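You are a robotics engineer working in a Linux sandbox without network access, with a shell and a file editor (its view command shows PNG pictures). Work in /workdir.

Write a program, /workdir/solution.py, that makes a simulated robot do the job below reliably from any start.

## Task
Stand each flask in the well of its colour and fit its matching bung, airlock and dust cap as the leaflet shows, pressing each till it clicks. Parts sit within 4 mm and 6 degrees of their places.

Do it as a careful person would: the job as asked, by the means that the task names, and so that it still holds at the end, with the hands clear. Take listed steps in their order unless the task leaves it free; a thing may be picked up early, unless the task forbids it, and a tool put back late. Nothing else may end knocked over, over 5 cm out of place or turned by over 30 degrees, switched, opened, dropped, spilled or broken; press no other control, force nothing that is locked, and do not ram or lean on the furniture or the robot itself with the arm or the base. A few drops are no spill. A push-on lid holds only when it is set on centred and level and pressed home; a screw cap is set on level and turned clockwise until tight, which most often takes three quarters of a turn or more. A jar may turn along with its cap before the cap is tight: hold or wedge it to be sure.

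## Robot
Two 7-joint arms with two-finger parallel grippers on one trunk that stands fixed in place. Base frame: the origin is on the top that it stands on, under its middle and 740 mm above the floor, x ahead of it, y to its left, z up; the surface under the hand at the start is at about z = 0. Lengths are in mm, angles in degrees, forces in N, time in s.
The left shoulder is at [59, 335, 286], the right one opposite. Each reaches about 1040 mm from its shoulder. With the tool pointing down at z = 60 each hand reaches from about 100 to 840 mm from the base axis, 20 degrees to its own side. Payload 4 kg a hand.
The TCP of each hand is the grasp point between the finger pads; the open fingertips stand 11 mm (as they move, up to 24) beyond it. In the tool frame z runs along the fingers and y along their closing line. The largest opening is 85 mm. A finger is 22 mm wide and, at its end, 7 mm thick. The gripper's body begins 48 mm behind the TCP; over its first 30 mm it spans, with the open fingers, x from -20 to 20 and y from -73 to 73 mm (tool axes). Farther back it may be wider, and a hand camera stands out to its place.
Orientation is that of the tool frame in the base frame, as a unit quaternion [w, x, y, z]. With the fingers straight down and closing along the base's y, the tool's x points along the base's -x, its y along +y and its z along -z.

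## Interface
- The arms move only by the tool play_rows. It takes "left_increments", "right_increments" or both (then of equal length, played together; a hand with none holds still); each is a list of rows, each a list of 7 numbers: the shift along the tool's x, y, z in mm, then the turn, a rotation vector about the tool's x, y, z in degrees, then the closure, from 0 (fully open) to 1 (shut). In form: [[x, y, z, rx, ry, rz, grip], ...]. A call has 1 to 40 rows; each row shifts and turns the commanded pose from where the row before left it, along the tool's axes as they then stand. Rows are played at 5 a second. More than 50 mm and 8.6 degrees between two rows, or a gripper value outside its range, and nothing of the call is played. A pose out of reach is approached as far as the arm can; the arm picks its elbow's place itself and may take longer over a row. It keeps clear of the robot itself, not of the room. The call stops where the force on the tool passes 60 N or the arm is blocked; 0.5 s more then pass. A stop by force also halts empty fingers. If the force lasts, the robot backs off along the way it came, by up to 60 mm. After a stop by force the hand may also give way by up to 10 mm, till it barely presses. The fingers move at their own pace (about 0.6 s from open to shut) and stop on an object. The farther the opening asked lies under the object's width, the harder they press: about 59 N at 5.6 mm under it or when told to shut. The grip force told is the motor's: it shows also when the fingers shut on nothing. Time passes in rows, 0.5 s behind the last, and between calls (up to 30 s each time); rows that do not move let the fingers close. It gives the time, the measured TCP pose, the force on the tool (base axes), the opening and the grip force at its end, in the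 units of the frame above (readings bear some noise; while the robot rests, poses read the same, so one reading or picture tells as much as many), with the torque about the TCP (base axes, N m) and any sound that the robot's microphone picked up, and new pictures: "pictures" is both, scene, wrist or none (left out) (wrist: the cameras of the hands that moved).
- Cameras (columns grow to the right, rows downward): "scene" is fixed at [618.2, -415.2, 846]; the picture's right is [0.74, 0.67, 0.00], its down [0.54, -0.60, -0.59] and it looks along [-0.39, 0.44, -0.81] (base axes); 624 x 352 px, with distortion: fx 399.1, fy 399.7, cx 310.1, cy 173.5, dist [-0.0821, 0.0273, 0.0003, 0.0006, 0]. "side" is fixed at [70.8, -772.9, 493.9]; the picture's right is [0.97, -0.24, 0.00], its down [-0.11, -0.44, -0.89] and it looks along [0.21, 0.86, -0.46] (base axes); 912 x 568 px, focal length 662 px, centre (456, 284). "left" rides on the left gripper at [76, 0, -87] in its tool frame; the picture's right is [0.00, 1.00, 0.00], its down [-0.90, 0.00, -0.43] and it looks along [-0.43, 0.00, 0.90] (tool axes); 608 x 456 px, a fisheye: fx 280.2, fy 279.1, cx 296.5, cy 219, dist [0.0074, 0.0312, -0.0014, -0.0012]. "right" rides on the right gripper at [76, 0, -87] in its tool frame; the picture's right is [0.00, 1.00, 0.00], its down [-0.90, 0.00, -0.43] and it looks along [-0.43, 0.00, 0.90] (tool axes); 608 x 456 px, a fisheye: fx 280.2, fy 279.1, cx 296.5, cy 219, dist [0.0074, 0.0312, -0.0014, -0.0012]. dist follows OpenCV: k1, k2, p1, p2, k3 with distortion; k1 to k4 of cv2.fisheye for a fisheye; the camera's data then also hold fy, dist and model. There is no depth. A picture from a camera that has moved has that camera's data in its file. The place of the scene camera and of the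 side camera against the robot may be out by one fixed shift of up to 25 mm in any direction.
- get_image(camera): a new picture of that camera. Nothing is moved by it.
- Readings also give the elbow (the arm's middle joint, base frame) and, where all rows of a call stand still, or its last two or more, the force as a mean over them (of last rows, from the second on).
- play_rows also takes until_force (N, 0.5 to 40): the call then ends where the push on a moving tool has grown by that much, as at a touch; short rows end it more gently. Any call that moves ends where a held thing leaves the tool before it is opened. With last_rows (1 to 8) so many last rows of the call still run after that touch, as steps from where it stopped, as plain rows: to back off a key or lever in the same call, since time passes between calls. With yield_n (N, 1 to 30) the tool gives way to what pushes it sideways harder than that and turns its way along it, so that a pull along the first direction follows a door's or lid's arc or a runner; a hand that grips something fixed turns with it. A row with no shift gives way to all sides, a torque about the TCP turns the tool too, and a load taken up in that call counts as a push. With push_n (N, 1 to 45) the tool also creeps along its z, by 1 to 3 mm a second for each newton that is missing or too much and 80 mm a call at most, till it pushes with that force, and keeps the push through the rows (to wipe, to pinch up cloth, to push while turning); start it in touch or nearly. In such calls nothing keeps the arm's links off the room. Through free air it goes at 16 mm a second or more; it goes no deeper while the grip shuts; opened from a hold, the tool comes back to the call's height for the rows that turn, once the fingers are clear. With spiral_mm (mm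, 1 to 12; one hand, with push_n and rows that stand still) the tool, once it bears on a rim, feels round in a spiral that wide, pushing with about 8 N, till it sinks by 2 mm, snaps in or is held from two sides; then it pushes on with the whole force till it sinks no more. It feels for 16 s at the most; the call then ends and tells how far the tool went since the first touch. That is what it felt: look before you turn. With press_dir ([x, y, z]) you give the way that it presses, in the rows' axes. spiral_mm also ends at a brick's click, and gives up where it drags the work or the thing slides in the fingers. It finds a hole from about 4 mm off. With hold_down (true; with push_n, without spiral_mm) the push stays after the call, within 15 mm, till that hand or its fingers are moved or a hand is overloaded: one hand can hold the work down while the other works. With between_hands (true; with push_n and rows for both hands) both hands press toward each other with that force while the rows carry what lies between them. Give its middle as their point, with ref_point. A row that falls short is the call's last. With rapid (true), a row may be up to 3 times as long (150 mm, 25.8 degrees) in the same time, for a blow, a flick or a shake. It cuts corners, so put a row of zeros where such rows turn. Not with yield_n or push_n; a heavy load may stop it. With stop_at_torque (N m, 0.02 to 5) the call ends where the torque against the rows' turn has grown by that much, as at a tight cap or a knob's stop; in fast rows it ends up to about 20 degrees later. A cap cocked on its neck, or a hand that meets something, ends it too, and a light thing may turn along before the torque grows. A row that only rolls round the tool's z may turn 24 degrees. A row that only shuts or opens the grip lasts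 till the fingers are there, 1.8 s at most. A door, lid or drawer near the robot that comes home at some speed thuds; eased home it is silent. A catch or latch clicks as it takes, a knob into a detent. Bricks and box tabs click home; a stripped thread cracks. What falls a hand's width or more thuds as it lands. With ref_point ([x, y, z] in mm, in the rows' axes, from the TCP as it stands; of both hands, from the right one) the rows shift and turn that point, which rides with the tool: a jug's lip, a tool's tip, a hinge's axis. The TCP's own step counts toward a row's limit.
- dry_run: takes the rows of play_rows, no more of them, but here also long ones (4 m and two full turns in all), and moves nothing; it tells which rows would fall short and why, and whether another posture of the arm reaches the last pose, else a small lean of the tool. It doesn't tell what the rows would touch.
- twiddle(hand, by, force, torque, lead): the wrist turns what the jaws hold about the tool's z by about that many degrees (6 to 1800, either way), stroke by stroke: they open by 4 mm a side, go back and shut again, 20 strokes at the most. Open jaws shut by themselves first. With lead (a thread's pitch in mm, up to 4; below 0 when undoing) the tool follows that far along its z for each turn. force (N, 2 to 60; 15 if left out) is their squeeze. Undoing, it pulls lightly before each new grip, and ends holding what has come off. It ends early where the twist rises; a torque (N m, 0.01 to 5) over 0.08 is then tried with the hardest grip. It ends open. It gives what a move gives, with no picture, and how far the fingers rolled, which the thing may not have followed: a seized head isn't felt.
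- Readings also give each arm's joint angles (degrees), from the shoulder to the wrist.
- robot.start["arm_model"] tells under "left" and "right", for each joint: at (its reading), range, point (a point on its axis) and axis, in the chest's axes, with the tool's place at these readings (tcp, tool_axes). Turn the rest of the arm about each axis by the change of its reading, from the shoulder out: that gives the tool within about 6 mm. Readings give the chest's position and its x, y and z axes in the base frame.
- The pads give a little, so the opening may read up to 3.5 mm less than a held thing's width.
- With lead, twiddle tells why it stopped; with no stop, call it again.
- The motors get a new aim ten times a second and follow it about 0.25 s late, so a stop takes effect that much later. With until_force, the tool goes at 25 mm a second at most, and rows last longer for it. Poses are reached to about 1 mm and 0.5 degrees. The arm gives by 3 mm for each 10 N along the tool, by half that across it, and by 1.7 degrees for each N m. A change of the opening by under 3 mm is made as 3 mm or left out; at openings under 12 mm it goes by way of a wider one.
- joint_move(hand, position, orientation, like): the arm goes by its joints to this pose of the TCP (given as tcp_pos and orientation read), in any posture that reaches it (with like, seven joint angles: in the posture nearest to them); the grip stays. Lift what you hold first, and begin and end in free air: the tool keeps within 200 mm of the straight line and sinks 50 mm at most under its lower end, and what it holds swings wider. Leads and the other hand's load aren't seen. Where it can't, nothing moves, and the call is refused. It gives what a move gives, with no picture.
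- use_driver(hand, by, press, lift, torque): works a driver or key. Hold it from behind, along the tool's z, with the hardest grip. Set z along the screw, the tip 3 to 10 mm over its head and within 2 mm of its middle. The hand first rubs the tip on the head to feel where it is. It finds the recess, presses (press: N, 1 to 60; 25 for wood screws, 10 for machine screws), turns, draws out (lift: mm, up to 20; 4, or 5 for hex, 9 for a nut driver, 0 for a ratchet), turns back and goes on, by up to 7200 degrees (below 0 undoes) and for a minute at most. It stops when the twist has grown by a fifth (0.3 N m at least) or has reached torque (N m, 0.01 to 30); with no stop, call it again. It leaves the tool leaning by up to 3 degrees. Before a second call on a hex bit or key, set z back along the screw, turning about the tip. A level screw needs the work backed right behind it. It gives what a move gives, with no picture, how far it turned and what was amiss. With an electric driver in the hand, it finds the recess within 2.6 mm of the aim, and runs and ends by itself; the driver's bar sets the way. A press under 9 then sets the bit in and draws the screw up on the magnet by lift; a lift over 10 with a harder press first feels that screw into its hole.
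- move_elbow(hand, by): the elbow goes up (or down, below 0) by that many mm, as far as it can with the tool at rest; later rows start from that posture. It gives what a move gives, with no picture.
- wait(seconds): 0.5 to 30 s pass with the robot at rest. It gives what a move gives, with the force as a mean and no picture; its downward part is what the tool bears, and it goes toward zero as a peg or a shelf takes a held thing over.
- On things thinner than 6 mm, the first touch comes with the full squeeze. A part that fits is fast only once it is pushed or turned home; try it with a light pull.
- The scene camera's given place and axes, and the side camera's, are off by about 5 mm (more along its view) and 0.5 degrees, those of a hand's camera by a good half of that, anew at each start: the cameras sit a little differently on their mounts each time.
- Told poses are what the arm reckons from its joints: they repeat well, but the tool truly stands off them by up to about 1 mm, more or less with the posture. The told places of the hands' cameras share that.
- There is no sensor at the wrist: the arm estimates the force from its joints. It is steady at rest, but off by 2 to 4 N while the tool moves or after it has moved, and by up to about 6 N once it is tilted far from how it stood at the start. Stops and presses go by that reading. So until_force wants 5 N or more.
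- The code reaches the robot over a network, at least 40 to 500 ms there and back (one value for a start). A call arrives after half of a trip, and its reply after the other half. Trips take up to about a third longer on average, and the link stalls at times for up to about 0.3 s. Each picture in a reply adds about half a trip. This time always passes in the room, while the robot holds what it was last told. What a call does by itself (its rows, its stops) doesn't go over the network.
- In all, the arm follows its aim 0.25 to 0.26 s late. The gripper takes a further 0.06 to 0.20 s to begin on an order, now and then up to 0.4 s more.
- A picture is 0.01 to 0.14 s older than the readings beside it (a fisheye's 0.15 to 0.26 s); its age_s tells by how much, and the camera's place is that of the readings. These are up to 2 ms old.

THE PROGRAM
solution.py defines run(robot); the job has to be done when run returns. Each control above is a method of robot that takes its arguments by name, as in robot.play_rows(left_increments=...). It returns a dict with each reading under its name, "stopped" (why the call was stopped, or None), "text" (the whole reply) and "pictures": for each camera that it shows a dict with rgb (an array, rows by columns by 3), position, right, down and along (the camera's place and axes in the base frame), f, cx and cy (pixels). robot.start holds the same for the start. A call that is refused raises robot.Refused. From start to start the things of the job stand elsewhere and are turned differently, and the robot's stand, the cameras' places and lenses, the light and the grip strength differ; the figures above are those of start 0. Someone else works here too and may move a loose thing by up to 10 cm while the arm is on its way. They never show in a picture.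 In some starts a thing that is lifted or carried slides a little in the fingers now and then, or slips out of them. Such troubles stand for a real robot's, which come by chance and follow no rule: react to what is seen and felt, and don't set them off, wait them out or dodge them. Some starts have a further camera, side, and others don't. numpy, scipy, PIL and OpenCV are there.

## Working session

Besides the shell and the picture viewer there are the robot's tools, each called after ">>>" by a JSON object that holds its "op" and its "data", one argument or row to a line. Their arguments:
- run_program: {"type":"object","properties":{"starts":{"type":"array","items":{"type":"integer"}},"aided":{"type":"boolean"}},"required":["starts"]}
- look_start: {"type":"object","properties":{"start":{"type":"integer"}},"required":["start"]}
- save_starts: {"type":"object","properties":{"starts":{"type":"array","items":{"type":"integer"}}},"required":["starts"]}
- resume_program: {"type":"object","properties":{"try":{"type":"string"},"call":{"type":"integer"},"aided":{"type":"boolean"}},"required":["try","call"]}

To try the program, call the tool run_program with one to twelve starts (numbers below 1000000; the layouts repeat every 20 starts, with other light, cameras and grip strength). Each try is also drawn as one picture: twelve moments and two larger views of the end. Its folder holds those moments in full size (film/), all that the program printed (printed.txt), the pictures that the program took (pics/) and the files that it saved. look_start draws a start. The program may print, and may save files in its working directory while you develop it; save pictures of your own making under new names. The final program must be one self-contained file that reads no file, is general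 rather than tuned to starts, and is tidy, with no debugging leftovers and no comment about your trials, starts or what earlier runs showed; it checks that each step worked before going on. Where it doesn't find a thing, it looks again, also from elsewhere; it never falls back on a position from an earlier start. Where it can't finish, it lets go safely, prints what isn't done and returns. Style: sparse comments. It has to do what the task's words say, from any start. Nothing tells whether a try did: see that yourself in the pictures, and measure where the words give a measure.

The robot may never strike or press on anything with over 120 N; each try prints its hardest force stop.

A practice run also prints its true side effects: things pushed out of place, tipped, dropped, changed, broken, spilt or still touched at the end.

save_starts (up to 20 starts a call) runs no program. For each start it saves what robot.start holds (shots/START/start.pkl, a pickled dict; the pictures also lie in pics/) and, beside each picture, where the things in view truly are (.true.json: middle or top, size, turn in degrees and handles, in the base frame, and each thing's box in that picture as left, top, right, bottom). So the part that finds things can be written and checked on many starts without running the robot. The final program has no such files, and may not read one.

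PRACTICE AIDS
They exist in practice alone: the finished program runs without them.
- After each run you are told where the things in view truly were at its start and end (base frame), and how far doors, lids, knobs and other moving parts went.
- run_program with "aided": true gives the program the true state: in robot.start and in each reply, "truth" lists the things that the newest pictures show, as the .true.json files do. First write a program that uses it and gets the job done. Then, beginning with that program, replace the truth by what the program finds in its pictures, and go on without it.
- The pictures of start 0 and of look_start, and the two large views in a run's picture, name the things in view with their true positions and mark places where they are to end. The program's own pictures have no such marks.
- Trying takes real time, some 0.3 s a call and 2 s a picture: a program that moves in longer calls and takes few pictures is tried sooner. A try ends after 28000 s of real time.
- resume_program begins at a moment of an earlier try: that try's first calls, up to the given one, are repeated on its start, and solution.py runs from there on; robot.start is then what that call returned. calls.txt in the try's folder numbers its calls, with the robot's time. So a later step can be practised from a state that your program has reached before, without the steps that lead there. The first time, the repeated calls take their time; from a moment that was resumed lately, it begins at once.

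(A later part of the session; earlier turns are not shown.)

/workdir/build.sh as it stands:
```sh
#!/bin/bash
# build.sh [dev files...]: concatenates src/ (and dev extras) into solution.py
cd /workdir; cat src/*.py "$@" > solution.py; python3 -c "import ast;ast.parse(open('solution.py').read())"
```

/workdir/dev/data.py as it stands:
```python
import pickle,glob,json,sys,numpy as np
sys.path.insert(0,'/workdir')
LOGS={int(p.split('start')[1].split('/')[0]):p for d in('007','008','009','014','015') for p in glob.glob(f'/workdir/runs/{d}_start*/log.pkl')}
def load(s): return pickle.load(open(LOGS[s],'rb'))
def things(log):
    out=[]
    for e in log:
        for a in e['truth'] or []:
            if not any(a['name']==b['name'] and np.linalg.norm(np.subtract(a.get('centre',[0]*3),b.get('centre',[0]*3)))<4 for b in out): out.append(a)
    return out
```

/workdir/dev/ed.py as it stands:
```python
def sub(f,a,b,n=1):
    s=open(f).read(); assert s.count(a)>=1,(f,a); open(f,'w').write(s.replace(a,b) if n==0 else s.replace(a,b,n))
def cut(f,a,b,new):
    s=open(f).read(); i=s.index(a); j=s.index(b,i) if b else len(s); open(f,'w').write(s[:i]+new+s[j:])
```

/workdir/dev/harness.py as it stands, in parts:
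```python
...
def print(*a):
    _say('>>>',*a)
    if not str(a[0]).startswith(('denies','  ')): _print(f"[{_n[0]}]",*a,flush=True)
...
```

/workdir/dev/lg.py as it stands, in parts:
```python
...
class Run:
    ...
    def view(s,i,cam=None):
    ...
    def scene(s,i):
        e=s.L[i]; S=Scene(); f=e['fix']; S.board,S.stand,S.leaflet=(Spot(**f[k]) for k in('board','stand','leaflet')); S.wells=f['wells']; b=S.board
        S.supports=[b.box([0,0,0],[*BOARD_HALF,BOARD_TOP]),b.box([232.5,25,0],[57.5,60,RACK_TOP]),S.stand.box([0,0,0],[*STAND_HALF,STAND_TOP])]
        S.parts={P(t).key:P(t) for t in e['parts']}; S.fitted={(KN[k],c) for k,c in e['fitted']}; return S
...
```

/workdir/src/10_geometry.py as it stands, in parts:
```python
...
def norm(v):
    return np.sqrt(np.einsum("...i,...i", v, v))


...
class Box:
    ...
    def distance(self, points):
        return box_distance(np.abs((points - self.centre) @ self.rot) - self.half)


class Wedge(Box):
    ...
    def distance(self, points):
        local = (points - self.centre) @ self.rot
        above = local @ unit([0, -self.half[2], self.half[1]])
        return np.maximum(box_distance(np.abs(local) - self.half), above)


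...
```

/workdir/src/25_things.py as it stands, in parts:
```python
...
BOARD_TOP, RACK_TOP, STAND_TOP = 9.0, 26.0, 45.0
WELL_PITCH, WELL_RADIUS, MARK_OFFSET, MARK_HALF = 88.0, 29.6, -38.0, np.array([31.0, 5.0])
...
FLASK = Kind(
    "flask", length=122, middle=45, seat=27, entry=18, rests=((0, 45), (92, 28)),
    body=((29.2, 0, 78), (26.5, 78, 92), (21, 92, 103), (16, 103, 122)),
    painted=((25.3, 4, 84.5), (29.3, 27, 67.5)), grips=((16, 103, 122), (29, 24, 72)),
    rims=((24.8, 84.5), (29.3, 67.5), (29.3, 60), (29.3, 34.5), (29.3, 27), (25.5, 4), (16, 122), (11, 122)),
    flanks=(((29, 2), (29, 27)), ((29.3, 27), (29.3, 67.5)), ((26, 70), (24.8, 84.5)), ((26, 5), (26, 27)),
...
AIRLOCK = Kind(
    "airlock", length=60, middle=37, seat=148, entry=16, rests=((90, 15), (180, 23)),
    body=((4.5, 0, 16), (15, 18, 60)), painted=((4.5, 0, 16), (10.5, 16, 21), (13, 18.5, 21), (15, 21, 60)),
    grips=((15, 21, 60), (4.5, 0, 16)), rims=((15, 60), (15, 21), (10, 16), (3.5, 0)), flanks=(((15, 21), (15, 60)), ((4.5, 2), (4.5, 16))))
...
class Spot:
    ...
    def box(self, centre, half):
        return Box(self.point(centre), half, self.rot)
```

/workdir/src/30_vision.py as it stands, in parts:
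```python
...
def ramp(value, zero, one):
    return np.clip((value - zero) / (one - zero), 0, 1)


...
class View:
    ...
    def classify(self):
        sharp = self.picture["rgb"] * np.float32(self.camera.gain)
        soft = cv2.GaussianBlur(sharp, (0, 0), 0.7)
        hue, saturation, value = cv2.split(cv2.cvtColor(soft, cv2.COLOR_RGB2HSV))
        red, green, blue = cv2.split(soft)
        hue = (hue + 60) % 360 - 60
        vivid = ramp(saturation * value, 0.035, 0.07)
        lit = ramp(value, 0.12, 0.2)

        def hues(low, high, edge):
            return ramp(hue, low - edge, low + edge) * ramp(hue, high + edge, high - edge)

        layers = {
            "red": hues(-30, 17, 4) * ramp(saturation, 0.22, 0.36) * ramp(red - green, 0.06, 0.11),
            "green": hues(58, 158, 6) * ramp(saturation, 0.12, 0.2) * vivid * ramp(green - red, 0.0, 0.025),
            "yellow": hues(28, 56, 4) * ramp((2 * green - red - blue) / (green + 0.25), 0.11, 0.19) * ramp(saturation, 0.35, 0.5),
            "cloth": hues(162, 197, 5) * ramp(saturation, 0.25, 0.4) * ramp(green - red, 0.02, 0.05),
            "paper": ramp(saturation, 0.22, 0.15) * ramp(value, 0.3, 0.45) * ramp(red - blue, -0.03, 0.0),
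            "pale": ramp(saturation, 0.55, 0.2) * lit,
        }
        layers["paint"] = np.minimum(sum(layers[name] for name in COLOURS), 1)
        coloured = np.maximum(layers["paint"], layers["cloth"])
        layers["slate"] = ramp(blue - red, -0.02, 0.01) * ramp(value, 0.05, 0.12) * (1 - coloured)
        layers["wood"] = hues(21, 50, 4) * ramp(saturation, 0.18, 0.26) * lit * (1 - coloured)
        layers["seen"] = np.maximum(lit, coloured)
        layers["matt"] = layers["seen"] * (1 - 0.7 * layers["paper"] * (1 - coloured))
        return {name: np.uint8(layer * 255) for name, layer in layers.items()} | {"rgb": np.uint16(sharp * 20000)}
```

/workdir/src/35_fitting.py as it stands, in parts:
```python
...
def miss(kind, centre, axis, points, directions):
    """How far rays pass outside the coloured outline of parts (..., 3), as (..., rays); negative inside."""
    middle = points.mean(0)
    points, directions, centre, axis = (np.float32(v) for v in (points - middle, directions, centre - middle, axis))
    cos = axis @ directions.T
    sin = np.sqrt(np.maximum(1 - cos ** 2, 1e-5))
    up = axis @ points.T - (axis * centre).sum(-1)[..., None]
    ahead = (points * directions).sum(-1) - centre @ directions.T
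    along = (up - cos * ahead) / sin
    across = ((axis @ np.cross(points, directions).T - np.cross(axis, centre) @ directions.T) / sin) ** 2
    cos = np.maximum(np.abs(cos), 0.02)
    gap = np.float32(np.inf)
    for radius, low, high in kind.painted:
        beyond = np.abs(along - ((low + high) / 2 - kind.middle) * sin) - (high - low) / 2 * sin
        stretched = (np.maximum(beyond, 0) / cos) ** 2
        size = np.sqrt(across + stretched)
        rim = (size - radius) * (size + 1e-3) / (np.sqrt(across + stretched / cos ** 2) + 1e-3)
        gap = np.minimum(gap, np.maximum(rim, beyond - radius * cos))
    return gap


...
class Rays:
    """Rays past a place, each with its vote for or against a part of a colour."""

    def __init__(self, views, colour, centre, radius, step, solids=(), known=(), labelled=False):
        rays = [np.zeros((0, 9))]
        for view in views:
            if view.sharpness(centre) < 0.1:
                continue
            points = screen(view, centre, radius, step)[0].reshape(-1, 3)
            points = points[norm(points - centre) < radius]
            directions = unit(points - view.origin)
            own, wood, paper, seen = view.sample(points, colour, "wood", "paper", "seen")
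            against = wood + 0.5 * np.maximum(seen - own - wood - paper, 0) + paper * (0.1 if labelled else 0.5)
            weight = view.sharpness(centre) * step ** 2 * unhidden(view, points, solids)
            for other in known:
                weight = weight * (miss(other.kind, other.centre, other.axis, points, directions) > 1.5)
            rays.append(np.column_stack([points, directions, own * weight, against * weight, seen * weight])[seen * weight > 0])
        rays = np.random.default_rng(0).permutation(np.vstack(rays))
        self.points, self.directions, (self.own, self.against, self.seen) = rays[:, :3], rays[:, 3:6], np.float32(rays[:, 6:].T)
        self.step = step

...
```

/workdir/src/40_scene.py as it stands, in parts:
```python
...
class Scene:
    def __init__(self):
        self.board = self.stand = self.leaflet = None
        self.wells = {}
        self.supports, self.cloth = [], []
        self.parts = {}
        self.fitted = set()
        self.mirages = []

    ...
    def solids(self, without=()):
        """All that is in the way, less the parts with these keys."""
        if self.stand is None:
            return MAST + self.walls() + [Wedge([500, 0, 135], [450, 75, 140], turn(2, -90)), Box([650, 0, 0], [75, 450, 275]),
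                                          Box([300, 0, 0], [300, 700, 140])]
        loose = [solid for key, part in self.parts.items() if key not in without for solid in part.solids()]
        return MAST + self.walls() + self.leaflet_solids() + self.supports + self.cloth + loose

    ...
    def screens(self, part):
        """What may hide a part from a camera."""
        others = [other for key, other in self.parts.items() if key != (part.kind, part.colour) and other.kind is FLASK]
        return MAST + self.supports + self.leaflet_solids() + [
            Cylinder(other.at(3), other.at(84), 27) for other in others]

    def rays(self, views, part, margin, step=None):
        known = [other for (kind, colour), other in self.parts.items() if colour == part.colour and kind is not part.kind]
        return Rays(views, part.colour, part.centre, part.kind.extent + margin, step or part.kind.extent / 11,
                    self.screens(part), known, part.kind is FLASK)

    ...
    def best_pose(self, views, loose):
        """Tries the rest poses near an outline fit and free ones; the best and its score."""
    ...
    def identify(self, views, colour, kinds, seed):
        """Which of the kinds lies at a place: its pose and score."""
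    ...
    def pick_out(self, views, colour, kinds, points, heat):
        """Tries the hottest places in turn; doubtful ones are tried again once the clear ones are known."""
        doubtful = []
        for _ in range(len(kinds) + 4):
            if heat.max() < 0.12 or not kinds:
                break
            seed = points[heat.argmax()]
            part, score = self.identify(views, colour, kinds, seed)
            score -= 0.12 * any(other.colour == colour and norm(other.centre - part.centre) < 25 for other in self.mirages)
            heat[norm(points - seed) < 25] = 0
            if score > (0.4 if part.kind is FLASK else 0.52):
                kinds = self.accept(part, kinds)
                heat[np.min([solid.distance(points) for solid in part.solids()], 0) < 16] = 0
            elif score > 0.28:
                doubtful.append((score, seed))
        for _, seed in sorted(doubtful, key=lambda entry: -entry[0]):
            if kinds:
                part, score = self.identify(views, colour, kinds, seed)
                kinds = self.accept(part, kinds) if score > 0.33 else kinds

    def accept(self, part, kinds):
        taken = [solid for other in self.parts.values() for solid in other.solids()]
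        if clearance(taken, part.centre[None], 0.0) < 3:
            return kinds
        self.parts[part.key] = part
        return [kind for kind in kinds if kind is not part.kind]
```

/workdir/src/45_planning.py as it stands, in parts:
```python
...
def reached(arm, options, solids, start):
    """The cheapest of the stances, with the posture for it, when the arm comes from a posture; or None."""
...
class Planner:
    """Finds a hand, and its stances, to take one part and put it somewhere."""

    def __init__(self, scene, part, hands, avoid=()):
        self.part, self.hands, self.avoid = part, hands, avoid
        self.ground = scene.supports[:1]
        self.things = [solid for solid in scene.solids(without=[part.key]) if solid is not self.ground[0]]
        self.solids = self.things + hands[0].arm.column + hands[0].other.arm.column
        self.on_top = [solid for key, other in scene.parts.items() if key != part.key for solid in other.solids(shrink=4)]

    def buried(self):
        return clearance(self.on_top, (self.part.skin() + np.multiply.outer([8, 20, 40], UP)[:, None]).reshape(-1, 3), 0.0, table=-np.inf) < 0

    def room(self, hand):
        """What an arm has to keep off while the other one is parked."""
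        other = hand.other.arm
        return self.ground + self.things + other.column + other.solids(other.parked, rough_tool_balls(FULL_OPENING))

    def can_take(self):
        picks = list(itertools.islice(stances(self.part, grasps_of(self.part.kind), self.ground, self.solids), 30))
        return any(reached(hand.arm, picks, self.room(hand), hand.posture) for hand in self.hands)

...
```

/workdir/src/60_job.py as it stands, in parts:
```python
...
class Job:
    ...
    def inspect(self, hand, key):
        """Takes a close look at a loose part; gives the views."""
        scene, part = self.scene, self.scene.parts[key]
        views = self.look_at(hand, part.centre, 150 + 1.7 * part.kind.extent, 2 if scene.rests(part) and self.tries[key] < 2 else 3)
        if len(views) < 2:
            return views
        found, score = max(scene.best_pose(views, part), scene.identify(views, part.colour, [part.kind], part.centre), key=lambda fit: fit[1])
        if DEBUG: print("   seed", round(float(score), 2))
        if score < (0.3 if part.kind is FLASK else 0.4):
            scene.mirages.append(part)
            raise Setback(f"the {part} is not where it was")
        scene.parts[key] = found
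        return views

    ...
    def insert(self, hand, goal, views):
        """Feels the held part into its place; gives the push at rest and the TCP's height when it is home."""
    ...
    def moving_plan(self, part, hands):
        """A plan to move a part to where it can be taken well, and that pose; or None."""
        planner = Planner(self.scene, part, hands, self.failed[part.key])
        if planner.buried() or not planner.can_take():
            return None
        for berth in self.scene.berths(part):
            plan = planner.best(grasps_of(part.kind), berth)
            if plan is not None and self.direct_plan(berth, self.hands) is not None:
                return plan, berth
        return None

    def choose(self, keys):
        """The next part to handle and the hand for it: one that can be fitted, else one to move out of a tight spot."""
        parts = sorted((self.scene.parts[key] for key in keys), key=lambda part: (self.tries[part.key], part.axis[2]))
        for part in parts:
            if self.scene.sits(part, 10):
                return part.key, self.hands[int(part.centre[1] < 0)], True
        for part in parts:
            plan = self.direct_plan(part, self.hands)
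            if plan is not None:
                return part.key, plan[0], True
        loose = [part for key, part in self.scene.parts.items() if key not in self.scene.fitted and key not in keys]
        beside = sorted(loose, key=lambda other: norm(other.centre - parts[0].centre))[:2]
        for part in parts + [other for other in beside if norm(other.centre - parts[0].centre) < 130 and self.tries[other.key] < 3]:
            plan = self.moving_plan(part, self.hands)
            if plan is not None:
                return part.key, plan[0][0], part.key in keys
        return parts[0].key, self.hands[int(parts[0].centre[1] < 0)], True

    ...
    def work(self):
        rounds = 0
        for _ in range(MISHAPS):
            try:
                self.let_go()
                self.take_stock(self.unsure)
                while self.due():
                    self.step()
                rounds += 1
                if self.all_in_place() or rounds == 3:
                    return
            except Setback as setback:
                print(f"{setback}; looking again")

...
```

```bash
cd /workdir && sed -n 20,60p dev/evalp.py; python3 - <<'E'
import sys; sys.path.insert(0,'dev')
from ed import *
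sub('src/30_vision.py','"red": hues(-30, 17, 4) *','"red": hues(-30, 17 + 9 * ramp(saturation, 0.55, 0.8), 4) *')
sub('src/35_fitting.py','''    middle = points.mean(0)
    points, directions, centre, axis''','''    middle = points[:1].sum(0)
    points, directions, centre, axis''')
sub('src/35_fitting.py','def __init__(self, views, colour, centre, radius, step, solids=(), known=(), labelled=False):','def __init__(self, views, colour, centre, radius, step, solids, known, mark, labelled):')
sub('src/35_fitting.py','''            for other in known:
''','''            on_stand = points + directions * ((STAND_TOP - points[:, 2]) / np.minimum(directions[:, 2], -1e-3))[:, None]
            weight = weight * (mark.distance(on_stand) > 2.5)
            for other in known:
''')
sub('src/40_scene.py','''        return Rays(views, part.colour, part.centre, part.kind.extent + margin, step or part.kind.extent / 11,
                    self.screens(part), known, part.kind is FLASK)''','''        mark = self.stand.box([self.wells[part.colour], MARK_OFFSET, STAND_TOP], [*MARK_HALF, 0])
        return Rays(views, part.colour, part.centre, part.kind.extent + margin, step or part.kind.extent / 11,
                    self.screens(part), known, mark, part.kind is FLASK)''')
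sub('src/35_fitting.py','''    """Rays past a place, each with its vote for or against a part of a colour."""''','''    """Rays past a place, each with its vote for or against a part of a colour, less those to known things of that colour."""''')
E
cat > dev/t.py <<'E'
from lg import *
R=Run('021_start44')
DEBUG=True
S=R.scene(76); p=S.parts[AIRLOCK,'red']; V=[R.view(i) for i in (75,76)]
print(S.best_pose(V,p)[1], S.identify(V,'red',[AIRLOCK],p.centre)[1])
DEBUG=False
idx=[i for i,e in enumerate(R.L) if 298<=e['n']<=309]; V=[R.view(i) for i in idx]; S=R.scene(idx[-1]); del S.parts[AIRLOCK,'red']
for seed in ([244,-143,50],[250,-29,70],[256,-11,50],[256,-53,50]): f,sc=S.identify(V,'red',[AIRLOCK],np.array(seed,float)); print(seed,f.centre.round(),round(sc,2))
E
OMP_NUM_THREADS=1 python3 dev/t.py
```

```text
        print(s,ok,np.round(S.scores,2),end=' ')
        if not ok: print(); continue
        if DEBUG or s in(23,27): print('board',d(S.board,'board'),'stand',d(S.stand,'stand'),'leaf',d(S.leaflet,'leaflet',96.5),len(S.errors)//2,np.round(S.errors.std()*.4,2),end=' ')
        if DEBUG: print([np.round(c.mount,2) for c in C.values()],S.wells)
        S.find_parts(V); print('n',len(S.parts),'t %.0f %.0f'%(t1-t0,time.time()-t1))
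        E=[]
        for p in S.parts.values():
            e,tilt,t=compare(p,T); E.append([*e,tilt-t['tilt']])
            if DEBUG or norm(e)>2.2 or abs(tilt-t['tilt'])>4 or S.marks[p.kind,p.colour]<.42: print('    ',str(p).ljust(16),np.round(e,1),'tilt %.1f'%tilt,t['tilt'],'score %.2f'%S.marks[p.kind,p.colour])
        S.cloth_=None; pickle.dump(dict(board=vars(S.board),stand=vars(S.stand),leaflet=vars(S.leaflet),wells=S.wells,cloth=[vars(c) for c in S.cloth],parts=[(p.kind.name,p.colour,p.centre,p.axis) for p in S.parts.values()],mounts={n:(c.mount,c.gain) for n,c in C.items()}),open(f'/tmp/scene{s}.pkl','wb'))
0.48576639394247834 0.47820796008626437
[244, -143, 50] [ 245. -146.   46.] 0.56
[250, -29, 70] [267. -30.  49.] 0.0
[256, -11, 50] [261. -28.  38.] 0.29
[256, -53, 50] [264. -31.  28.] 0.34
```

```bash
cd /workdir && python3 - <<'E'
import sys; sys.path.insert(0,'dev')
from ed import *
sub('src/40_scene.py','''        taken = [solid for other in self.parts.values() for solid in other.solids()]
''','''        taken = self.supports + [solid for other in self.parts.values() for solid in other.solids()]
''')
sub('src/40_scene.py','''            score -= 0.12 * any(other.colour == colour and norm(other.centre - part.centre) < 25 for other in self.mirages)
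''','''            score -= 0.12 * (self.doubts(part) > 0)
''')
sub('src/40_scene.py','''    def accept(self, part, kinds):''','''    def doubts(self, part):
        """How often a close look has failed to confirm a part at this place."""
        return sum(other.colour == part.colour and norm(other.centre - part.centre) < 25 for other in self.mirages)

    def accept(self, part, kinds):''')
sub('src/60_job.py','if score < (0.3 if part.kind is FLASK else 0.4):','if score < (0.3 if part.kind is FLASK else 0.4) - 0.04 * min(scene.doubts(part), 2):')
cut('src/45_planning.py','    def __init__(self, scene, part, hands, avoid=()):','    def buried(self)','''    def __init__(self, scene, part, hands, avoid=(), gone=()):
        self.part, self.hands, self.avoid = part, hands, avoid
        gone = [part.key, *gone]
        self.ground = scene.supports[:1]
        self.things = [solid for solid in scene.solids(without=gone) if solid is not self.ground[0]]
        self.solids = self.things + hands[0].arm.column + hands[0].other.arm.column
        self.on_top = [solid for key, other in scene.parts.items() if key not in gone for solid in other.solids(shrink=4)]

''')
sub('src/45_planning.py','''        return any(reached(hand.arm, picks, self.room(hand), hand.posture) for hand in self.hands)''','''        return not self.buried() and any(reached(hand.arm, picks, self.room(hand), hand.posture) for hand in self.hands)''')
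sub('src/60_job.py','        if planner.buried() or not planner.can_take():','        if not planner.can_take():')
cut('src/60_job.py','        loose = [part for key, part in self.scene.parts.items() if key not in self.scene.fitted and key not in keys]','        return parts[0].key, self.hands','''        for part in itertools.chain(parts, *map(self.hindrances, parts)):
            plan = self.moving_plan(part, self.hands)
            if plan is not None:
                return part.key, plan[0][0], part.key in keys
''')
sub('src/60_job.py','''    def choose(self, keys):''','''    def hindrances(self, part):
        """The loose parts that keep a part from being taken, the nearest first."""
        beside = [other for key, other in self.scene.parts.items()
                  if key not in self.scene.fitted and other is not part and self.tries[key] < 3 and norm(other.centre - part.centre) < 150]
        if beside and Planner(self.scene, part, self.hands, gone=[other.key for other in beside]).can_take():
            yield from sorted(beside, key=lambda other: norm(other.centre - part.centre))

    def choose(self, keys):''')
E
sed -i 's/np.round(S.scores,2),end/end/; s/ or S.marks\[p.kind,p.colour\]<.42//; s/,.score %.2f.%S.marks\[p.kind,p.colour\])/)/; s/,len(S.errors)\/\/2,np.round(S.errors.std()\*.4,2)//' dev/evalp.py
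export OMP_NUM_THREADS=1; python3 dev/evalp.py 20 21 22 23 24 25 26 27 28 29 > /tmp/c1.txt 2>&1 & python3 dev/evalp.py 30 31 32 33 34 35 36 37 38 39 > /tmp/c2.txt 2>&1; wait; cat /tmp/c1.txt /tmp/c2.txt
```

```text
20 True n 12 t 3 8
21 True n 12 t 3 8
22 True n 12 t 3 8
     green dust cap   [ 1.3  0.  -2.7] tilt 19.9 23
23 True board [-0.5 -1.8 -0.1] stand [-0.2 -0.4 -0.1] leaf [ 0.1 -0.2  0.1] n 12 t 3 8
24 True n 12 t 3 9
25 True n 12 t 3 8
26 True n 12 t 3 7
27 True board [0.5 0.8 0.1] stand [ 0.7 -0.   0. ] leaf [ 2.5 -2.6 -0.2] n 12 t 3 9
28 True n 12 t 3 9
29 True n 12 t 3 8
30 True n 12 t 3 11
     green airlock    [-1.2  2.  -0.1] tilt 90.0 90
31 True n 12 t 3 8
     green dust cap   [-0.  -0.1 -1.1] tilt 21.8 26
32 True n 12 t 3 10
33 True n 12 t 3 8
34 True n 12 t 3 8
     green dust cap   [ 0.2 -0.4  0. ] tilt 180.0 0
35 True n 12 t 3 7
     yellow airlock   [-2.5 -0.1 -0.2] tilt 90.0 90
36 True n 12 t 3 7
     green dust cap   [-0.1  0.9 -2.2] tilt 23.2 26
37 True n 12 t 3 10
38 True n 12 t 3 8
39 True n 12 t 3 8
     yellow airlock   [ 1.1 -0.2 -3.5] tilt 26.0 30
```

```bash
cd /workdir && cat dev/stats.py; for d in runs/01[6-9]* runs/02*; do echo "$d: $(grep -h 'looking again' $d/printed.txt | sed 's/; looking again//; s/^\[[0-9]*\] //' | sort | uniq -c | tr '\n' ';' | cut -c1-330)"; done
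```

```text
"""python3 dev/stats.py runprefix...: digest of dbg.txt files"""
import sys,glob,re,numpy as np,collections
H=collections.defaultdict(list); I=collections.defaultdict(list); LW=collections.defaultdict(list); PR=collections.defaultdict(list); SC=collections.defaultdict(list)
vec=lambda s:np.array(s.split(),float)
for pre in sys.argv[1:]:
  for f in sorted(glob.glob(f'/workdir/runs/{pre}*/dbg.txt')):
    kind=None; tag=f.split('/')[-2]; first=True; prev=''
    for l in open(f):
        m=re.search(r'inspect \w+ ([a-z ]+) #(\d+) .*t(\d+) err \[(.*)\] t(\d+)',l)
        if m:
            e=vec(m[4]); I[m[1]].append([*e,int(m[3])-int(m[5])])
            if np.abs(e).max()>2.5 or abs(int(m[3])-int(m[5]))>7: print(tag,l.strip()[:130])
        m=re.search(r'inspect \w+ ([a-z ]+) #',l)
        if m: kind=m[1]; SC[kind].append(float(prev.split()[-1]) if 'seed' in prev else np.nan)
        m=re.search(r'held #.* t(\d+) err \[(.*)\] t(\d+) change \[(.*)\] ([\d.]+) deg',l)
        if m:
            e=vec(m[2]); H[kind].append([*e,int(m[1])-int(m[3])])
            if np.abs(e).max()>2.7 or abs(int(m[1])-int(m[3]))>3 or np.abs(vec(m[4])).max()>3.5 or float(m[5])>6: print(tag,kind,l.strip()[:140])
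        m=re.search(r'lower (\w+) to \[(.*?)\]',l)
        if m:
            LW[kind].append(vec(m[2])[2])
            if vec(m[2])[2]>3.5: print(tag,kind,l.strip())
        m=re.search(r'press (\w+) peak (-?\d+) at \[(.*?)\]',l)
        if m:
            PR[kind].append([float(m[2]),vec(m[3])[2]])
            if m[1]=='False': print(tag,kind,l.strip())
        if ' ! ' in l or 'set down' in l: print(tag,kind,l.strip()[:170])
        prev=l
np.set_printoptions(precision=1,suppress=True)
for k in H: print(f'{k:9} inspect sd',np.sqrt(np.mean(np.square(I[k]),0)),'score>=',np.nanmin(SC[k]),'held mean',np.mean(H[k],0),'sd',np.std(H[k],0),'touch',np.percentile(LW[k],[0,50,100]),'press',PR[k] and np.percentile(PR[k],[0,50,100],axis=0).T.ravel())
runs/016_start26:       2 the fingers missed the green bung;      3 the fingers missed the red bung;      3 the fingers missed the yellow bung;      1 the green flask is not where it was;
runs/016_start39: 
runs/017_start26: 
runs/018_start39: 
runs/019_start22:       1 the fingers missed the red bung;      1 the red airlock did not go home;      1 the red airlock is not where it was;      2 the red flask is not in its place;      1 the red flask is not where it was;      1 the yellow flask is not in its place;
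runs/019_start26:       3 the red bung is not where it was;      1 the red bung sits badly in the fingers;      1 the red flask is not where it was;      4 there is no way to take the red bung;
runs/019_start39:       1 the fingers missed the red dust cap;      1 the red dust cap did not stay in its place;      1 the red dust cap is not where it was;      1 the red flask did not stay in its place;      5 there is no way to take the red dust cap;
runs/020_start21: 
runs/020_start23:      42 no clear way for the left arm;      2 no clear way for the right arm;      1 the right arm was held up;
runs/020_start25:       1 no clear way for the right arm;      1 the red flask is not where it was;
runs/020_start26:       1 no clear way for the left arm;
runs/020_start28: 
runs/020_start39:       1 the yellow airlock is not where it was;
runs/021_start23:       1 the left arm was held up;      2 the right arm was held up;
runs/021_start40: 
runs/021_start44:       7 the red airlock is not where it was;
runs/021_start49: 
runs/021_start52:       1 there is no way to take the red airlock;
runs/021_start54:       1 there is no way to take the green airlock;
runs/021_start57:       8 there is no way to take the yellow airlock;
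runs/021_start58:       1 the fingers missed the yellow dust cap;
```

```bash
cd /workdir && ./build.sh dev/harness.py && free -m | head -2
```

```text
               total        used        free      shared  buff/cache   available
Mem:            3984         346        3112          13         758        3638
```

>>> {"op": "run_program", "data": {
  "starts": [47,50,51,53,55,56,77,64,42],
  "aided": true
}}

```text
start 47: the program ran to its end; ended at 1210 s after 558 calls; force stops 0; side effects: none; picture: runs/022_start47/film.png
truly, at the start (base frame, mm): slate flask stand middle [393.0, 31.0, 27.0], turned 86.0 degrees; ginger flask middle [268.0, 313.0, 70.0], turned -74.0 degrees; nettle flask middle [196.0, 215.0, 70.0], turned -35.0 degrees; bramble flask middle [411.0, 227.0, 70.0], turned -80.0 degrees; rubber bung middle [198.0, -36.0, 23.0], turned -171.0 degrees; airlock middle [404.0, -151.0, 24.0], turned -30.0 degrees; dust cap middle [194.0, -188.0, 16.0], turned -174.0 degrees; rubber bung middle [207.0, 63.0, 23.0], turned -50.0 degrees; airlock middle [382.0, -414.0, 15.0], turned -100.0 degrees; dust cap middle [165.0, -256.0, 13.0], turned 13.0 degrees; rubber bung middle [306.0, 179.0, 23.0], turned 89.0 degrees; airlock middle [277.0, 49.0, 24.0], turned -142.0 degrees; dust cap middle [113.0, -115.0, 7.0], turned -81.0 degrees; airlock leaflet middle [610.0, 76.0, 133.0], turned -96.0 degrees; airlock parts board middle [312.0, 14.0, 13.0], turned -92.0 degrees; teal t-shirt middle [308.0, -539.0, 35.0], its own corners (two of the hem, then the upper outer ends) [[333.0, -599.0, 1.0], [286.0, -548.0, 1.0], [319.0, -433.0, 1.0], [348.0, -515.0, 1.0]], the middle of its top edge [330.0, -523.0, 77.0], 17% lying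 open
truly, at the end (base frame, mm): slate flask stand middle [394.0, 31.0, 27.0], turned 86.0 degrees; ginger flask middle [388.0, -58.0, 88.0], turned -38.0 degrees; nettle flask middle [394.0, 32.0, 88.0], turned -61.0 degrees; bramble flask middle [401.0, 119.0, 88.0], turned -100.0 degrees; rubber bung middle [388.0, -58.0, 151.0], turned -141.0 degrees; airlock middle [388.0, -58.0, 178.0], turned -87.0 degrees; dust cap middle [388.0, -58.0, 206.0], turned -146.0 degrees; rubber bung middle [394.0, 32.0, 151.0], turned -74.0 degrees; airlock middle [394.0, 32.0, 178.0], turned -5.0 degrees; dust cap middle [394.0, 32.0, 206.0], turned 29.0 degrees; rubber bung middle [401.0, 119.0, 151.0], turned 64.0 degrees; airlock middle [401.0, 119.0, 178.0], turned -169.0 degrees; dust cap middle [401.0, 119.0, 206.0], turned -13.0 degrees
[446] the fingers missed the yellow dust cap; looking again
[554] All parts are fitted.
[554] end real 1352 cpu 55

start 50: the program ran to its end; ended at 1092 s after 527 calls; force stops 0; side effects: none; picture: runs/022_start50/film.png
truly, at the start (base frame, mm): slate flask stand middle [340.0, 10.0, 27.0], turned -90.0 degrees; ginger flask middle [254.0, 399.0, 27.0], turned -6.0 degrees; nettle flask middle [238.0, 3.0, 70.0], turned -175.0 degrees; bramble flask middle [363.0, 230.0, 70.0], turned -26.0 degrees; rubber bung middle [124.0, -151.0, 14.0], turned 148.0 degrees; airlock middle [429.0, -133.0, 24.0], turned 65.0 degrees; dust cap middle [207.0, -155.0, 16.0], turned -114.0 degrees; rubber bung middle [240.0, 140.0, 23.0], turned -157.0 degrees; airlock middle [367.0, -414.0, 15.0], turned -90.0 degrees; dust cap middle [191.0, -229.0, 16.0], turned 119.0 degrees; rubber bung middle [190.0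, 77.0, 23.0], turned 34.0 degrees; airlock middle [422.0, -225.0, 24.0], turned -21.0 degrees; dust cap middle [103.0, -17.0, 7.0], turned 136.0 degrees; airlock parts board middle [305.0, 10.0, 13.0], turned -90.0 degrees; airlock leaflet middle [613.0, -55.0, 133.0], turned -92.0 degrees; teal t-shirt middle [309.0, -539.0, 35.0], its own corners (two of the hem, then the upper outer ends) [[333.0, -599.0, 1.0], [286.0, -548.0, 1.0], [320.0, -433.0, 1.0], [348.0, -514.0, 1.0]], the middle of its top edge [330.0, -523.0, 77.0], 17% lying open
truly, at the end (base frame, mm): slate flask stand middle [341.0, 10.0, 27.0], turned -90.0 degrees; ginger flask middle [341.0, 97.0, 88.0], turned 128.0 degrees; nettle flask middle [341.0, 10.0, 88.0], turned -165.0 degrees; bramble flask middle [342.0, -78.0, 88.0], turned -36.0 degrees; rubber bung middle [341.0, 97.0, 151.0], turned -142.0 degrees; airlock middle [341.0, 97.0, 178.0], turned -137.0 degrees; dust cap middle [341.0, 97.0, 206.0], turned -100.0 degrees; rubber bung middle [341.0, 10.0, 151.0], turned -164.0 degrees; airlock middle [341.0, 10.0, 178.0], turned 76.0 degrees; dust cap middle [341.0, 10.0, 206.0], turned 156.0 degrees; rubber bung middle [342.0, -78.0, 151.0], turned -22.0 degrees; airlock middle [342.0, -78.0, 178.0], turned 73.0 degrees; dust cap middle [342.0, -78.0, 206.0], turned 179.0 degrees
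[526] All parts are fitted.
[526] end real 1174 cpu 53

start 51: the program ran to its end; ended at 1176 s after 599 calls; force stops 0; side effects: none; picture: runs/022_start51/film.png
truly, at the start (base frame, mm): slate flask stand middle [340.0, 110.0, 27.0], turned -90.0 degrees; ginger flask middle [340.0, 407.0, 70.0], turned -161.0 degrees; nettle flask middle [231.0, 359.0, 70.0], turned 3.0 degrees; bramble flask middle [321.0, 313.0, 70.0], turned -50.0 degrees; rubber bung middle [68.0, 76.0, 14.0], turned 73.0 degrees; airlock middle [437.0, 230.0, 24.0], turned 0.0 degrees; dust cap middle [207.0, -59.0, 16.0], turned -27.0 degrees; rubber bung middle [243.0, 231.0, 23.0], turned 2.0 degrees; airlock middle [188.0, -154.0, 24.0], turned 142.0 degrees; dust cap middle [285.0, -205.0, 15.0], turned -1.0 degrees; rubber bung middle [177.0, 119.0, 23.0], turned 76.0 degrees; airlock middle [361.0, -316.0, 15.0], turned -99.0 degrees; dust cap middle [108.0, 10.0, 7.0], turned 128.0 degrees; airlock leaflet middle [608.0, 57.0, 133.0], turned -87.0 degrees; airlock parts board middle [305.0, 110.0, 13.0], turned -90.0 degrees; teal t-shirt middle [309.0, -439.0, 35.0], its own corners (two of the hem, then the upper outer ends) [[333.0, -499.0, 1.0], [286.0, -448.0, 1.0], [319.0, -333.0, 1.0], [348.0, -415.0, 1.0]], the middle of its top edge [330.0, -423.0, 77.0], 17% lying open
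truly, at the end (base frame, mm): slate flask stand middle [340.0, 110.0, 27.0], turned -90.0 degrees; ginger flask middle [341.0, 199.0, 88.0], turned 156.0 degrees; nettle flask middle [341.0, 111.0, 88.0], turned -58.0 degrees; bramble flask middle [341.0, 22.0, 88.0], turned -100.0 degrees; rubber bung middle [341.0, 199.0, 151.0], turned 27.0 degrees; airlock middle [341.0, 199.0, 178.0], turned 79.0 degrees; dust cap middle [341.0, 199.0, 206.0], turned 5.0 degrees; rubber bung middle [341.0, 111.0, 151.0], turned -13.0 degrees; airlock middle [341.0, 111.0, 178.0], turned 21.0 degrees; dust cap middle [341.0, 111.0, 206.0], turned 15.0 degrees; rubber bung middle [341.0, 22.0, 151.0], turned 52.0 degrees; airlock middle [341.0, 22.0, 178.0], turned -142.0 degrees; dust cap middle [341.0, 22.0, 206.0], turned 76.0 degrees
[597] All parts are fitted.
[597] end real 1234 cpu 66

start 53: the program ran to its end; ended at 1007 s after 603 calls; force stops 0; side effects: none; picture: runs/022_start53/film.png
truly, at the start (base frame, mm): slate flask stand middle [340.0, 10.0, 27.0], turned -90.0 degrees; ginger flask middle [287.0, 312.0, 70.0], turned 45.0 degrees; nettle flask middle [93.0, 144.0, 27.0], turned -94.0 degrees; bramble flask middle [392.0, 226.0, 70.0], turned 119.0 degrees; rubber bung middle [114.0, -106.0, 14.0], turned -130.0 degrees; airlock middle [430.0, -77.0, 24.0], turned 117.0 degrees; dust cap middle [169.0, -172.0, 14.0], turned 19.0 degrees; rubber bung middle [412.0, 300.0, 23.0], turned 177.0 degrees; airlock middle [247.0, -368.0, 15.0], turned 70.0 degrees; dust cap middle [217.0, -240.0, 16.0], turned -90.0 degrees; rubber bung middle [208.0, 39.0, 23.0], turned 12.0 degrees; airlock middle [423.0, -282.0, 24.0],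 turned -109.0 degrees; dust cap middle [235.0, -34.0, 16.0], turned 50.0 degrees; airlock leaflet middle [623.0, 82.0, 133.0], turned -90.0 degrees; airlock parts board middle [305.0, 10.0, 13.0], turned -90.0 degrees; teal t-shirt middle [309.0, -539.0, 35.0], its own corners (two of the hem, then the upper outer ends) [[333.0, -599.0, 1.0], [286.0, -548.0, 1.0], [320.0, -433.0, 1.0], [348.0, -514.0, 1.0]], the middle of its top edge [330.0, -523.0, 77.0], 17% lying open
truly, at the end (base frame, mm): slate flask stand middle [340.0, 10.0, 27.0], turned -90.0 degrees; ginger flask middle [341.0, 98.0, 88.0], turned 34.0 degrees; nettle flask middle [341.0, 10.0, 88.0], turned -157.0 degrees; bramble flask middle [341.0, -79.0, 88.0], turned 107.0 degrees; rubber bung middle [341.0, 98.0, 151.0], turned -117.0 degrees; airlock middle [341.0, 98.0, 178.0], turned 87.0 degrees; dust cap middle [341.0, 98.0, 206.0], turned 34.0 degrees; rubber bung middle [341.0, 10.0, 151.0], turned 135.0 degrees; airlock middle [341.0, 10.0, 178.0], turned -56.0 degrees; dust cap middle [341.0, 10.0, 206.0], turned -90.0 degrees; rubber bung middle [341.0, -79.0, 151.0], turned -20.0 degrees; airlock middle [341.0, -79.0, 178.0], turned 161.0 degrees; dust cap middle [341.0, -79.0, 206.0], turned 85.0 degrees
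[46] the green flask left the fingers; looking again
[602] All parts are fitted.
[602] end real 1148 cpu 55

start 55: the program ran to its end; ended at 1036 s after 513 calls; force stops 0; side effects: none; picture: runs/022_start55/film.png
truly, at the start (base frame, mm): slate flask stand middle [340.0, 10.0, 27.0], turned -90.0 degrees; ginger flask middle [356.0, 306.0, 70.0], turned -67.0 degrees; nettle flask middle [189.0, 290.0, 70.0], turned 70.0 degrees; bramble flask middle [523.0, 207.0, 27.0], turned 97.0 degrees; rubber bung middle [130.0, -56.0, 14.0], turned -166.0 degrees; airlock middle [520.0, -125.0, 15.0], turned 27.0 degrees; dust cap middle [252.0, -28.0, 16.0], turned 19.0 degrees; rubber bung middle [305.0, 214.0, 23.0], turned -88.0 degrees; airlock middle [530.0, -201.0, 15.0], turned 35.0 degrees; dust cap middle [240.0, -239.0, 16.0], turned 82.0 degrees; rubber bung middle [223.0, 113.0, 23.0], turned -135.0 degrees; airlock middle [313.0, -381.0, 15.0], turned 80.0 degrees; dust cap middle [82.0, -151.0, 7.0], turned -91.0 degrees; airlock leaflet middle [638.0, -29.0, 133.0], turned -89.0 degrees; airlock parts board middle [305.0, 10.0, 13.0], turned -90.0 degrees; teal t-shirt middle [308.0, -539.0, 35.0], its own corners (two of the hem, then the upper outer ends) [[333.0, -599.0, 1.0], [286.0, -548.0, 1.0], [319.0, -433.0, 1.0], [348.0, -515.0, 1.0]], the middle of its top edge [330.0, -523.0, 77.0], 17% lying open
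truly, at the end (base frame, mm): slate flask stand middle [341.0, 10.0, 27.0], turned -90.0 degrees; ginger flask middle [341.0, 97.0, 88.0], turned -82.0 degrees; nettle flask middle [341.0, 10.0, 88.0], turned 42.0 degrees; bramble flask middle [341.0, -78.0, 88.0], turned -68.0 degrees; rubber bung middle [341.0, 97.0, 151.0], turned -148.0 degrees; airlock middle [341.0, 97.0, 178.0], turned 152.0 degrees; dust cap middle [341.0, 97.0, 206.0], turned 21.0 degrees; rubber bung middle [341.0, 10.0, 151.0], turned -87.0 degrees; airlock middle [341.0, 10.0, 178.0], turned -95.0 degrees; dust cap middle [341.0, 10.0, 206.0], turned 82.0 degrees; rubber bung middle [341.0, -78.0, 151.0], turned -164.0 degrees; airlock middle [341.0, -78.0, 178.0], turned 82.0 degrees; dust cap middle [341.0, -78.0, 206.0], turned -34.0 degrees
[513] All parts are fitted.
[513] end real 1161 cpu 53

start 56: the program ran to its end; ended at 1001 s after 569 calls; force stops 0; side effects: none; picture: runs/022_start56/film.png
truly, at the start (base frame, mm): slate flask stand middle [347.0, 10.0, 27.0], turned -86.0 degrees; ginger flask middle [189.0, 302.0, 70.0], turned -11.0 degrees; nettle flask middle [187.0, 198.0, 70.0], turned 83.0 degrees; bramble flask middle [389.0, 217.0, 70.0], turned 98.0 degrees; rubber bung middle [240.0, -111.0, 23.0], turned 128.0 degrees; airlock middle [422.0, 53.0, 24.0], turned 129.0 degrees; dust cap middle [208.0, -190.0, 16.0], turned -167.0 degrees; rubber bung middle [356.0, 303.0, 23.0], turned 79.0 degrees; airlock middle [245.0, -308.0, 24.0], turned -112.0 degrees; dust cap middle [372.0, -304.0, 15.0], turned 159.0 degrees; rubber bung middle [187.0, 10.0, 23.0], turned 3.0 degrees; airlock middle [447.0, -270.0, 24.0],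 turned -11.0 degrees; dust cap middle [95.0, -103.0, 7.0], turned -154.0 degrees; airlock leaflet middle [606.0, -87.0, 133.0], turned -95.0 degrees; airlock parts board middle [312.0, 8.0, 13.0], turned -86.0 degrees; teal t-shirt middle [308.0, -539.0, 35.0], its own corners (two of the hem, then the upper outer ends) [[333.0, -599.0, 1.0], [286.0, -548.0, 1.0], [319.0, -433.0, 1.0], [348.0, -515.0, 1.0]], the middle of its top edge [330.0, -523.0, 77.0], 17% lying open
truly, at the end (base frame, mm): slate flask stand middle [348.0, 10.0, 27.0], turned -86.0 degrees; ginger flask middle [343.0, 98.0, 88.0], turned -64.0 degrees; nettle flask middle [348.0, 10.0, 88.0], turned 47.0 degrees; bramble flask middle [355.0, -77.0, 88.0], turned 86.0 degrees; rubber bung middle [343.0, 98.0, 151.0], turned 162.0 degrees; airlock middle [343.0, 98.0, 178.0], turned 124.0 degrees; dust cap middle [343.0, 98.0, 206.0], turned -115.0 degrees; rubber bung middle [348.0, 10.0, 151.0], turned 26.0 degrees; airlock middle [348.0, 10.0, 178.0], turned 168.0 degrees; dust cap middle [348.0, 10.0, 206.0], turned -132.0 degrees; rubber bung middle [355.0, -77.0, 151.0], turned -14.0 degrees; airlock middle [355.0, -77.0, 178.0], turned 140.0 degrees; dust cap middle [355.0, -77.0, 206.0], turned -101.0 degrees
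[549] All parts are fitted.
[549] end real 1146 cpu 64

start 77: the program ran to its end; ended at 1138 s after 586 calls; force stops 0; side effects: none; picture: runs/022_start77/film.png
truly, at the start (base frame, mm): slate flask stand middle [350.0, 13.0, 27.0], turned -89.0 degrees; ginger flask middle [214.0, 183.0, 70.0], turned 13.0 degrees; nettle flask middle [211.0, 276.0, 70.0], turned -133.0 degrees; bramble flask middle [422.0, 213.0, 70.0], turned 30.0 degrees; rubber bung middle [206.0, -45.0, 23.0], turned 103.0 degrees; airlock middle [392.0, -144.0, 24.0], turned 74.0 degrees; dust cap middle [116.0, -173.0, 7.0], turned -121.0 degrees; rubber bung middle [234.0, 112.0, 23.0], turned -89.0 degrees; airlock middle [384.0, -371.0, 15.0], turned 94.0 degrees; dust cap middle [179.0, -227.0, 13.0], turned 107.0 degrees; rubber bung middle [398.0, 349.0, 15.0], turned -2.0 degrees; airlock middle [280.0, -328.0, 15.0], turned 174.0 degrees; dust cap middle [107.0, -68.0, 7.0], turned -138.0 degrees; airlock leaflet middle [616.0, -58.0, 133.0], turned -90.0 degrees; airlock parts board middle [315.0, 13.0, 13.0], turned -89.0 degrees; teal t-shirt middle [308.0, -539.0, 35.0], its own corners (two of the hem, then the upper outer ends) [[333.0, -599.0, 1.0], [286.0, -548.0, 1.0], [319.0, -433.0, 1.0], [348.0, -515.0, 1.0]], the middle of its top edge [330.0, -523.0, 77.0], 17% lying open
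truly, at the end (base frame, mm): slate flask stand middle [351.0, 13.0, 27.0], turned -90.0 degrees; ginger flask middle [350.0, 100.0, 88.0], turned -16.0 degrees; nettle flask middle [351.0, 13.0, 88.0], turned -128.0 degrees; bramble flask middle [351.0, -75.0, 88.0], turned 29.0 degrees; rubber bung middle [350.0, 100.0, 151.0], turned 155.0 degrees; airlock middle [350.0, 100.0, 178.0], turned -132.0 degrees; dust cap middle [350.0, 100.0, 206.0], turned -99.0 degrees; rubber bung middle [351.0, 13.0, 151.0], turned -118.0 degrees; airlock middle [351.0, 13.0, 178.0], turned -119.0 degrees; dust cap middle [351.0, 13.0, 206.0], turned 137.0 degrees; rubber bung middle [351.0, -75.0, 151.0], turned -60.0 degrees; airlock middle [351.0, -75.0, 178.0], turned -57.0 degrees; dust cap middle [351.0, -75.0, 206.0], turned -133.0 degrees
[301] the fingers missed the red airlock; looking again
[579] All parts are fitted.
[579] end real 1228 cpu 74

start 64: the program ran to its end; ended at 1093 s after 583 calls; force stops 0; side effects: none; picture: runs/022_start64/film.png
truly, at the start (base frame, mm): slate flask stand middle [296.0, 52.0, 27.0], turned -92.0 degrees; ginger flask middle [357.0, 358.0, 70.0], turned 36.0 degrees; nettle flask middle [192.0, 346.0, 70.0], turned -175.0 degrees; bramble flask middle [323.0, 251.0, 70.0], turned -92.0 degrees; rubber bung middle [72.0, -56.0, 14.0], turned -137.0 degrees; airlock middle [402.0, -149.0, 15.0], turned -33.0 degrees; dust cap middle [212.0, 35.0, 16.0], turned -177.0 degrees; rubber bung middle [175.0, 187.0, 23.0], turned 153.0 degrees; airlock middle [357.0, -207.0, 24.0], turned -45.0 degrees; dust cap middle [349.0, -259.0, 16.0], turned -175.0 degrees; rubber bung middle [151.0, 95.0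, 23.0], turned 45.0 degrees; airlock middle [244.0, -146.0, 40.0], turned -92.0 degrees; dust cap middle [70.0, 106.0, 7.0], turned 159.0 degrees; airlock leaflet middle [562.0, 83.0, 133.0], turned -92.0 degrees; airlock parts board middle [261.0, 53.0, 13.0], turned -92.0 degrees
truly, at the end (base frame, mm): slate flask stand middle [296.0, 52.0, 27.0], turned -92.0 degrees; ginger flask middle [299.0, 139.0, 88.0], turned 22.0 degrees; nettle flask middle [295.0, 51.0, 88.0], turned 125.0 degrees; bramble flask middle [294.0, -37.0, 88.0], turned -120.0 degrees; rubber bung middle [299.0, 139.0, 151.0], turned -127.0 degrees; airlock middle [299.0, 139.0, 178.0], turned 60.0 degrees; dust cap middle [299.0, 139.0, 206.0], turned -174.0 degrees; rubber bung middle [295.0, 51.0, 151.0], turned 116.0 degrees; airlock middle [295.0, 51.0, 178.0], turned 49.0 degrees; dust cap middle [295.0, 51.0, 206.0], turned 167.0 degrees; rubber bung middle [294.0, -37.0, 151.0], turned 4.0 degrees; airlock middle [294.0, -37.0, 178.0], turned -89.0 degrees; dust cap middle [294.0, -37.0, 206.0], turned 137.0 degrees
[186] the fingers missed the red bung; looking again
[198] the left arm was held up; looking again
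[580] All parts are fitted.
[580] end real 1209 cpu 75

start 42: the program ran to its end; ended at 1009 s after 560 calls; force stops 0; side effects: none; picture: runs/022_start42/film.png
truly, at the start (base frame, mm): slate flask stand middle [339.0, 46.0, 27.0], turned 28.0 degrees; ginger flask middle [220.0, 309.0, 70.0], turned -165.0 degrees; nettle flask middle [326.0, 265.0, 70.0], turned -21.0 degrees; bramble flask middle [422.0, 227.0, 70.0], turned 37.0 degrees; rubber bung middle [245.0, -186.0, 23.0], turned -95.0 degrees; airlock middle [388.0, -132.0, 24.0], turned 93.0 degrees; dust cap middle [92.0, -112.0, 7.0], turned 163.0 degrees; rubber bung middle [313.0, 182.0, 23.0], turned -16.0 degrees; airlock middle [236.0, -277.0, 24.0], turned 175.0 degrees; dust cap middle [169.0, -285.0, 14.0], turned 146.0 degrees; rubber bung middle [182.0, 201.0, 23.0], turned 79.0 degrees; airlock middle [417.0, -217.0, 24.0], turned 43.0 degrees; dust cap middle [115.0, -29.0, 7.0], turned 76.0 degrees; airlock leaflet middle [622.0, 44.0, 133.0], turned -85.0 degrees; airlock parts board middle [305.0, 10.0, 13.0], turned -90.0 degrees; teal t-shirt middle [308.0, -539.0, 35.0], its own corners (two of the hem, then the upper outer ends) [[333.0, -599.0, 1.0], [286.0, -548.0, 1.0], [319.0, -433.0, 1.0], [348.0, -515.0, 1.0]], the middle of its top edge [330.0, -523.0, 77.0], 17% lying open
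truly, at the end (base frame, mm): slate flask stand middle [340.0, 46.0, 27.0], turned 28.0 degrees; ginger flask middle [262.0, 3.0, 88.0], turned -119.0 degrees; nettle flask middle [341.0, 46.0, 88.0], turned -71.0 degrees; bramble flask middle [418.0, 88.0, 88.0], turned -3.0 degrees; rubber bung middle [262.0, 3.0, 151.0], turned -85.0 degrees; airlock middle [262.0, 3.0, 178.0], turned -34.0 degrees; dust cap middle [262.0, 3.0, 206.0], turned -161.0 degrees; rubber bung middle [341.0, 46.0, 151.0], turned -19.0 degrees; airlock middle [341.0, 46.0, 178.0], turned 34.0 degrees; dust cap middle [341.0, 46.0, 206.0], turned 173.0 degrees; rubber bung middle [418.0, 88.0, 151.0], turned 27.0 degrees; airlock middle [418.0, 88.0, 178.0], turned -71.0 degrees; dust cap middle [418.0, 88.0, 206.0], turned 149.0 degrees
[185] the fingers missed the green bung; looking again
[560] All parts are fitted.
[560] end real 1155 cpu 54
```

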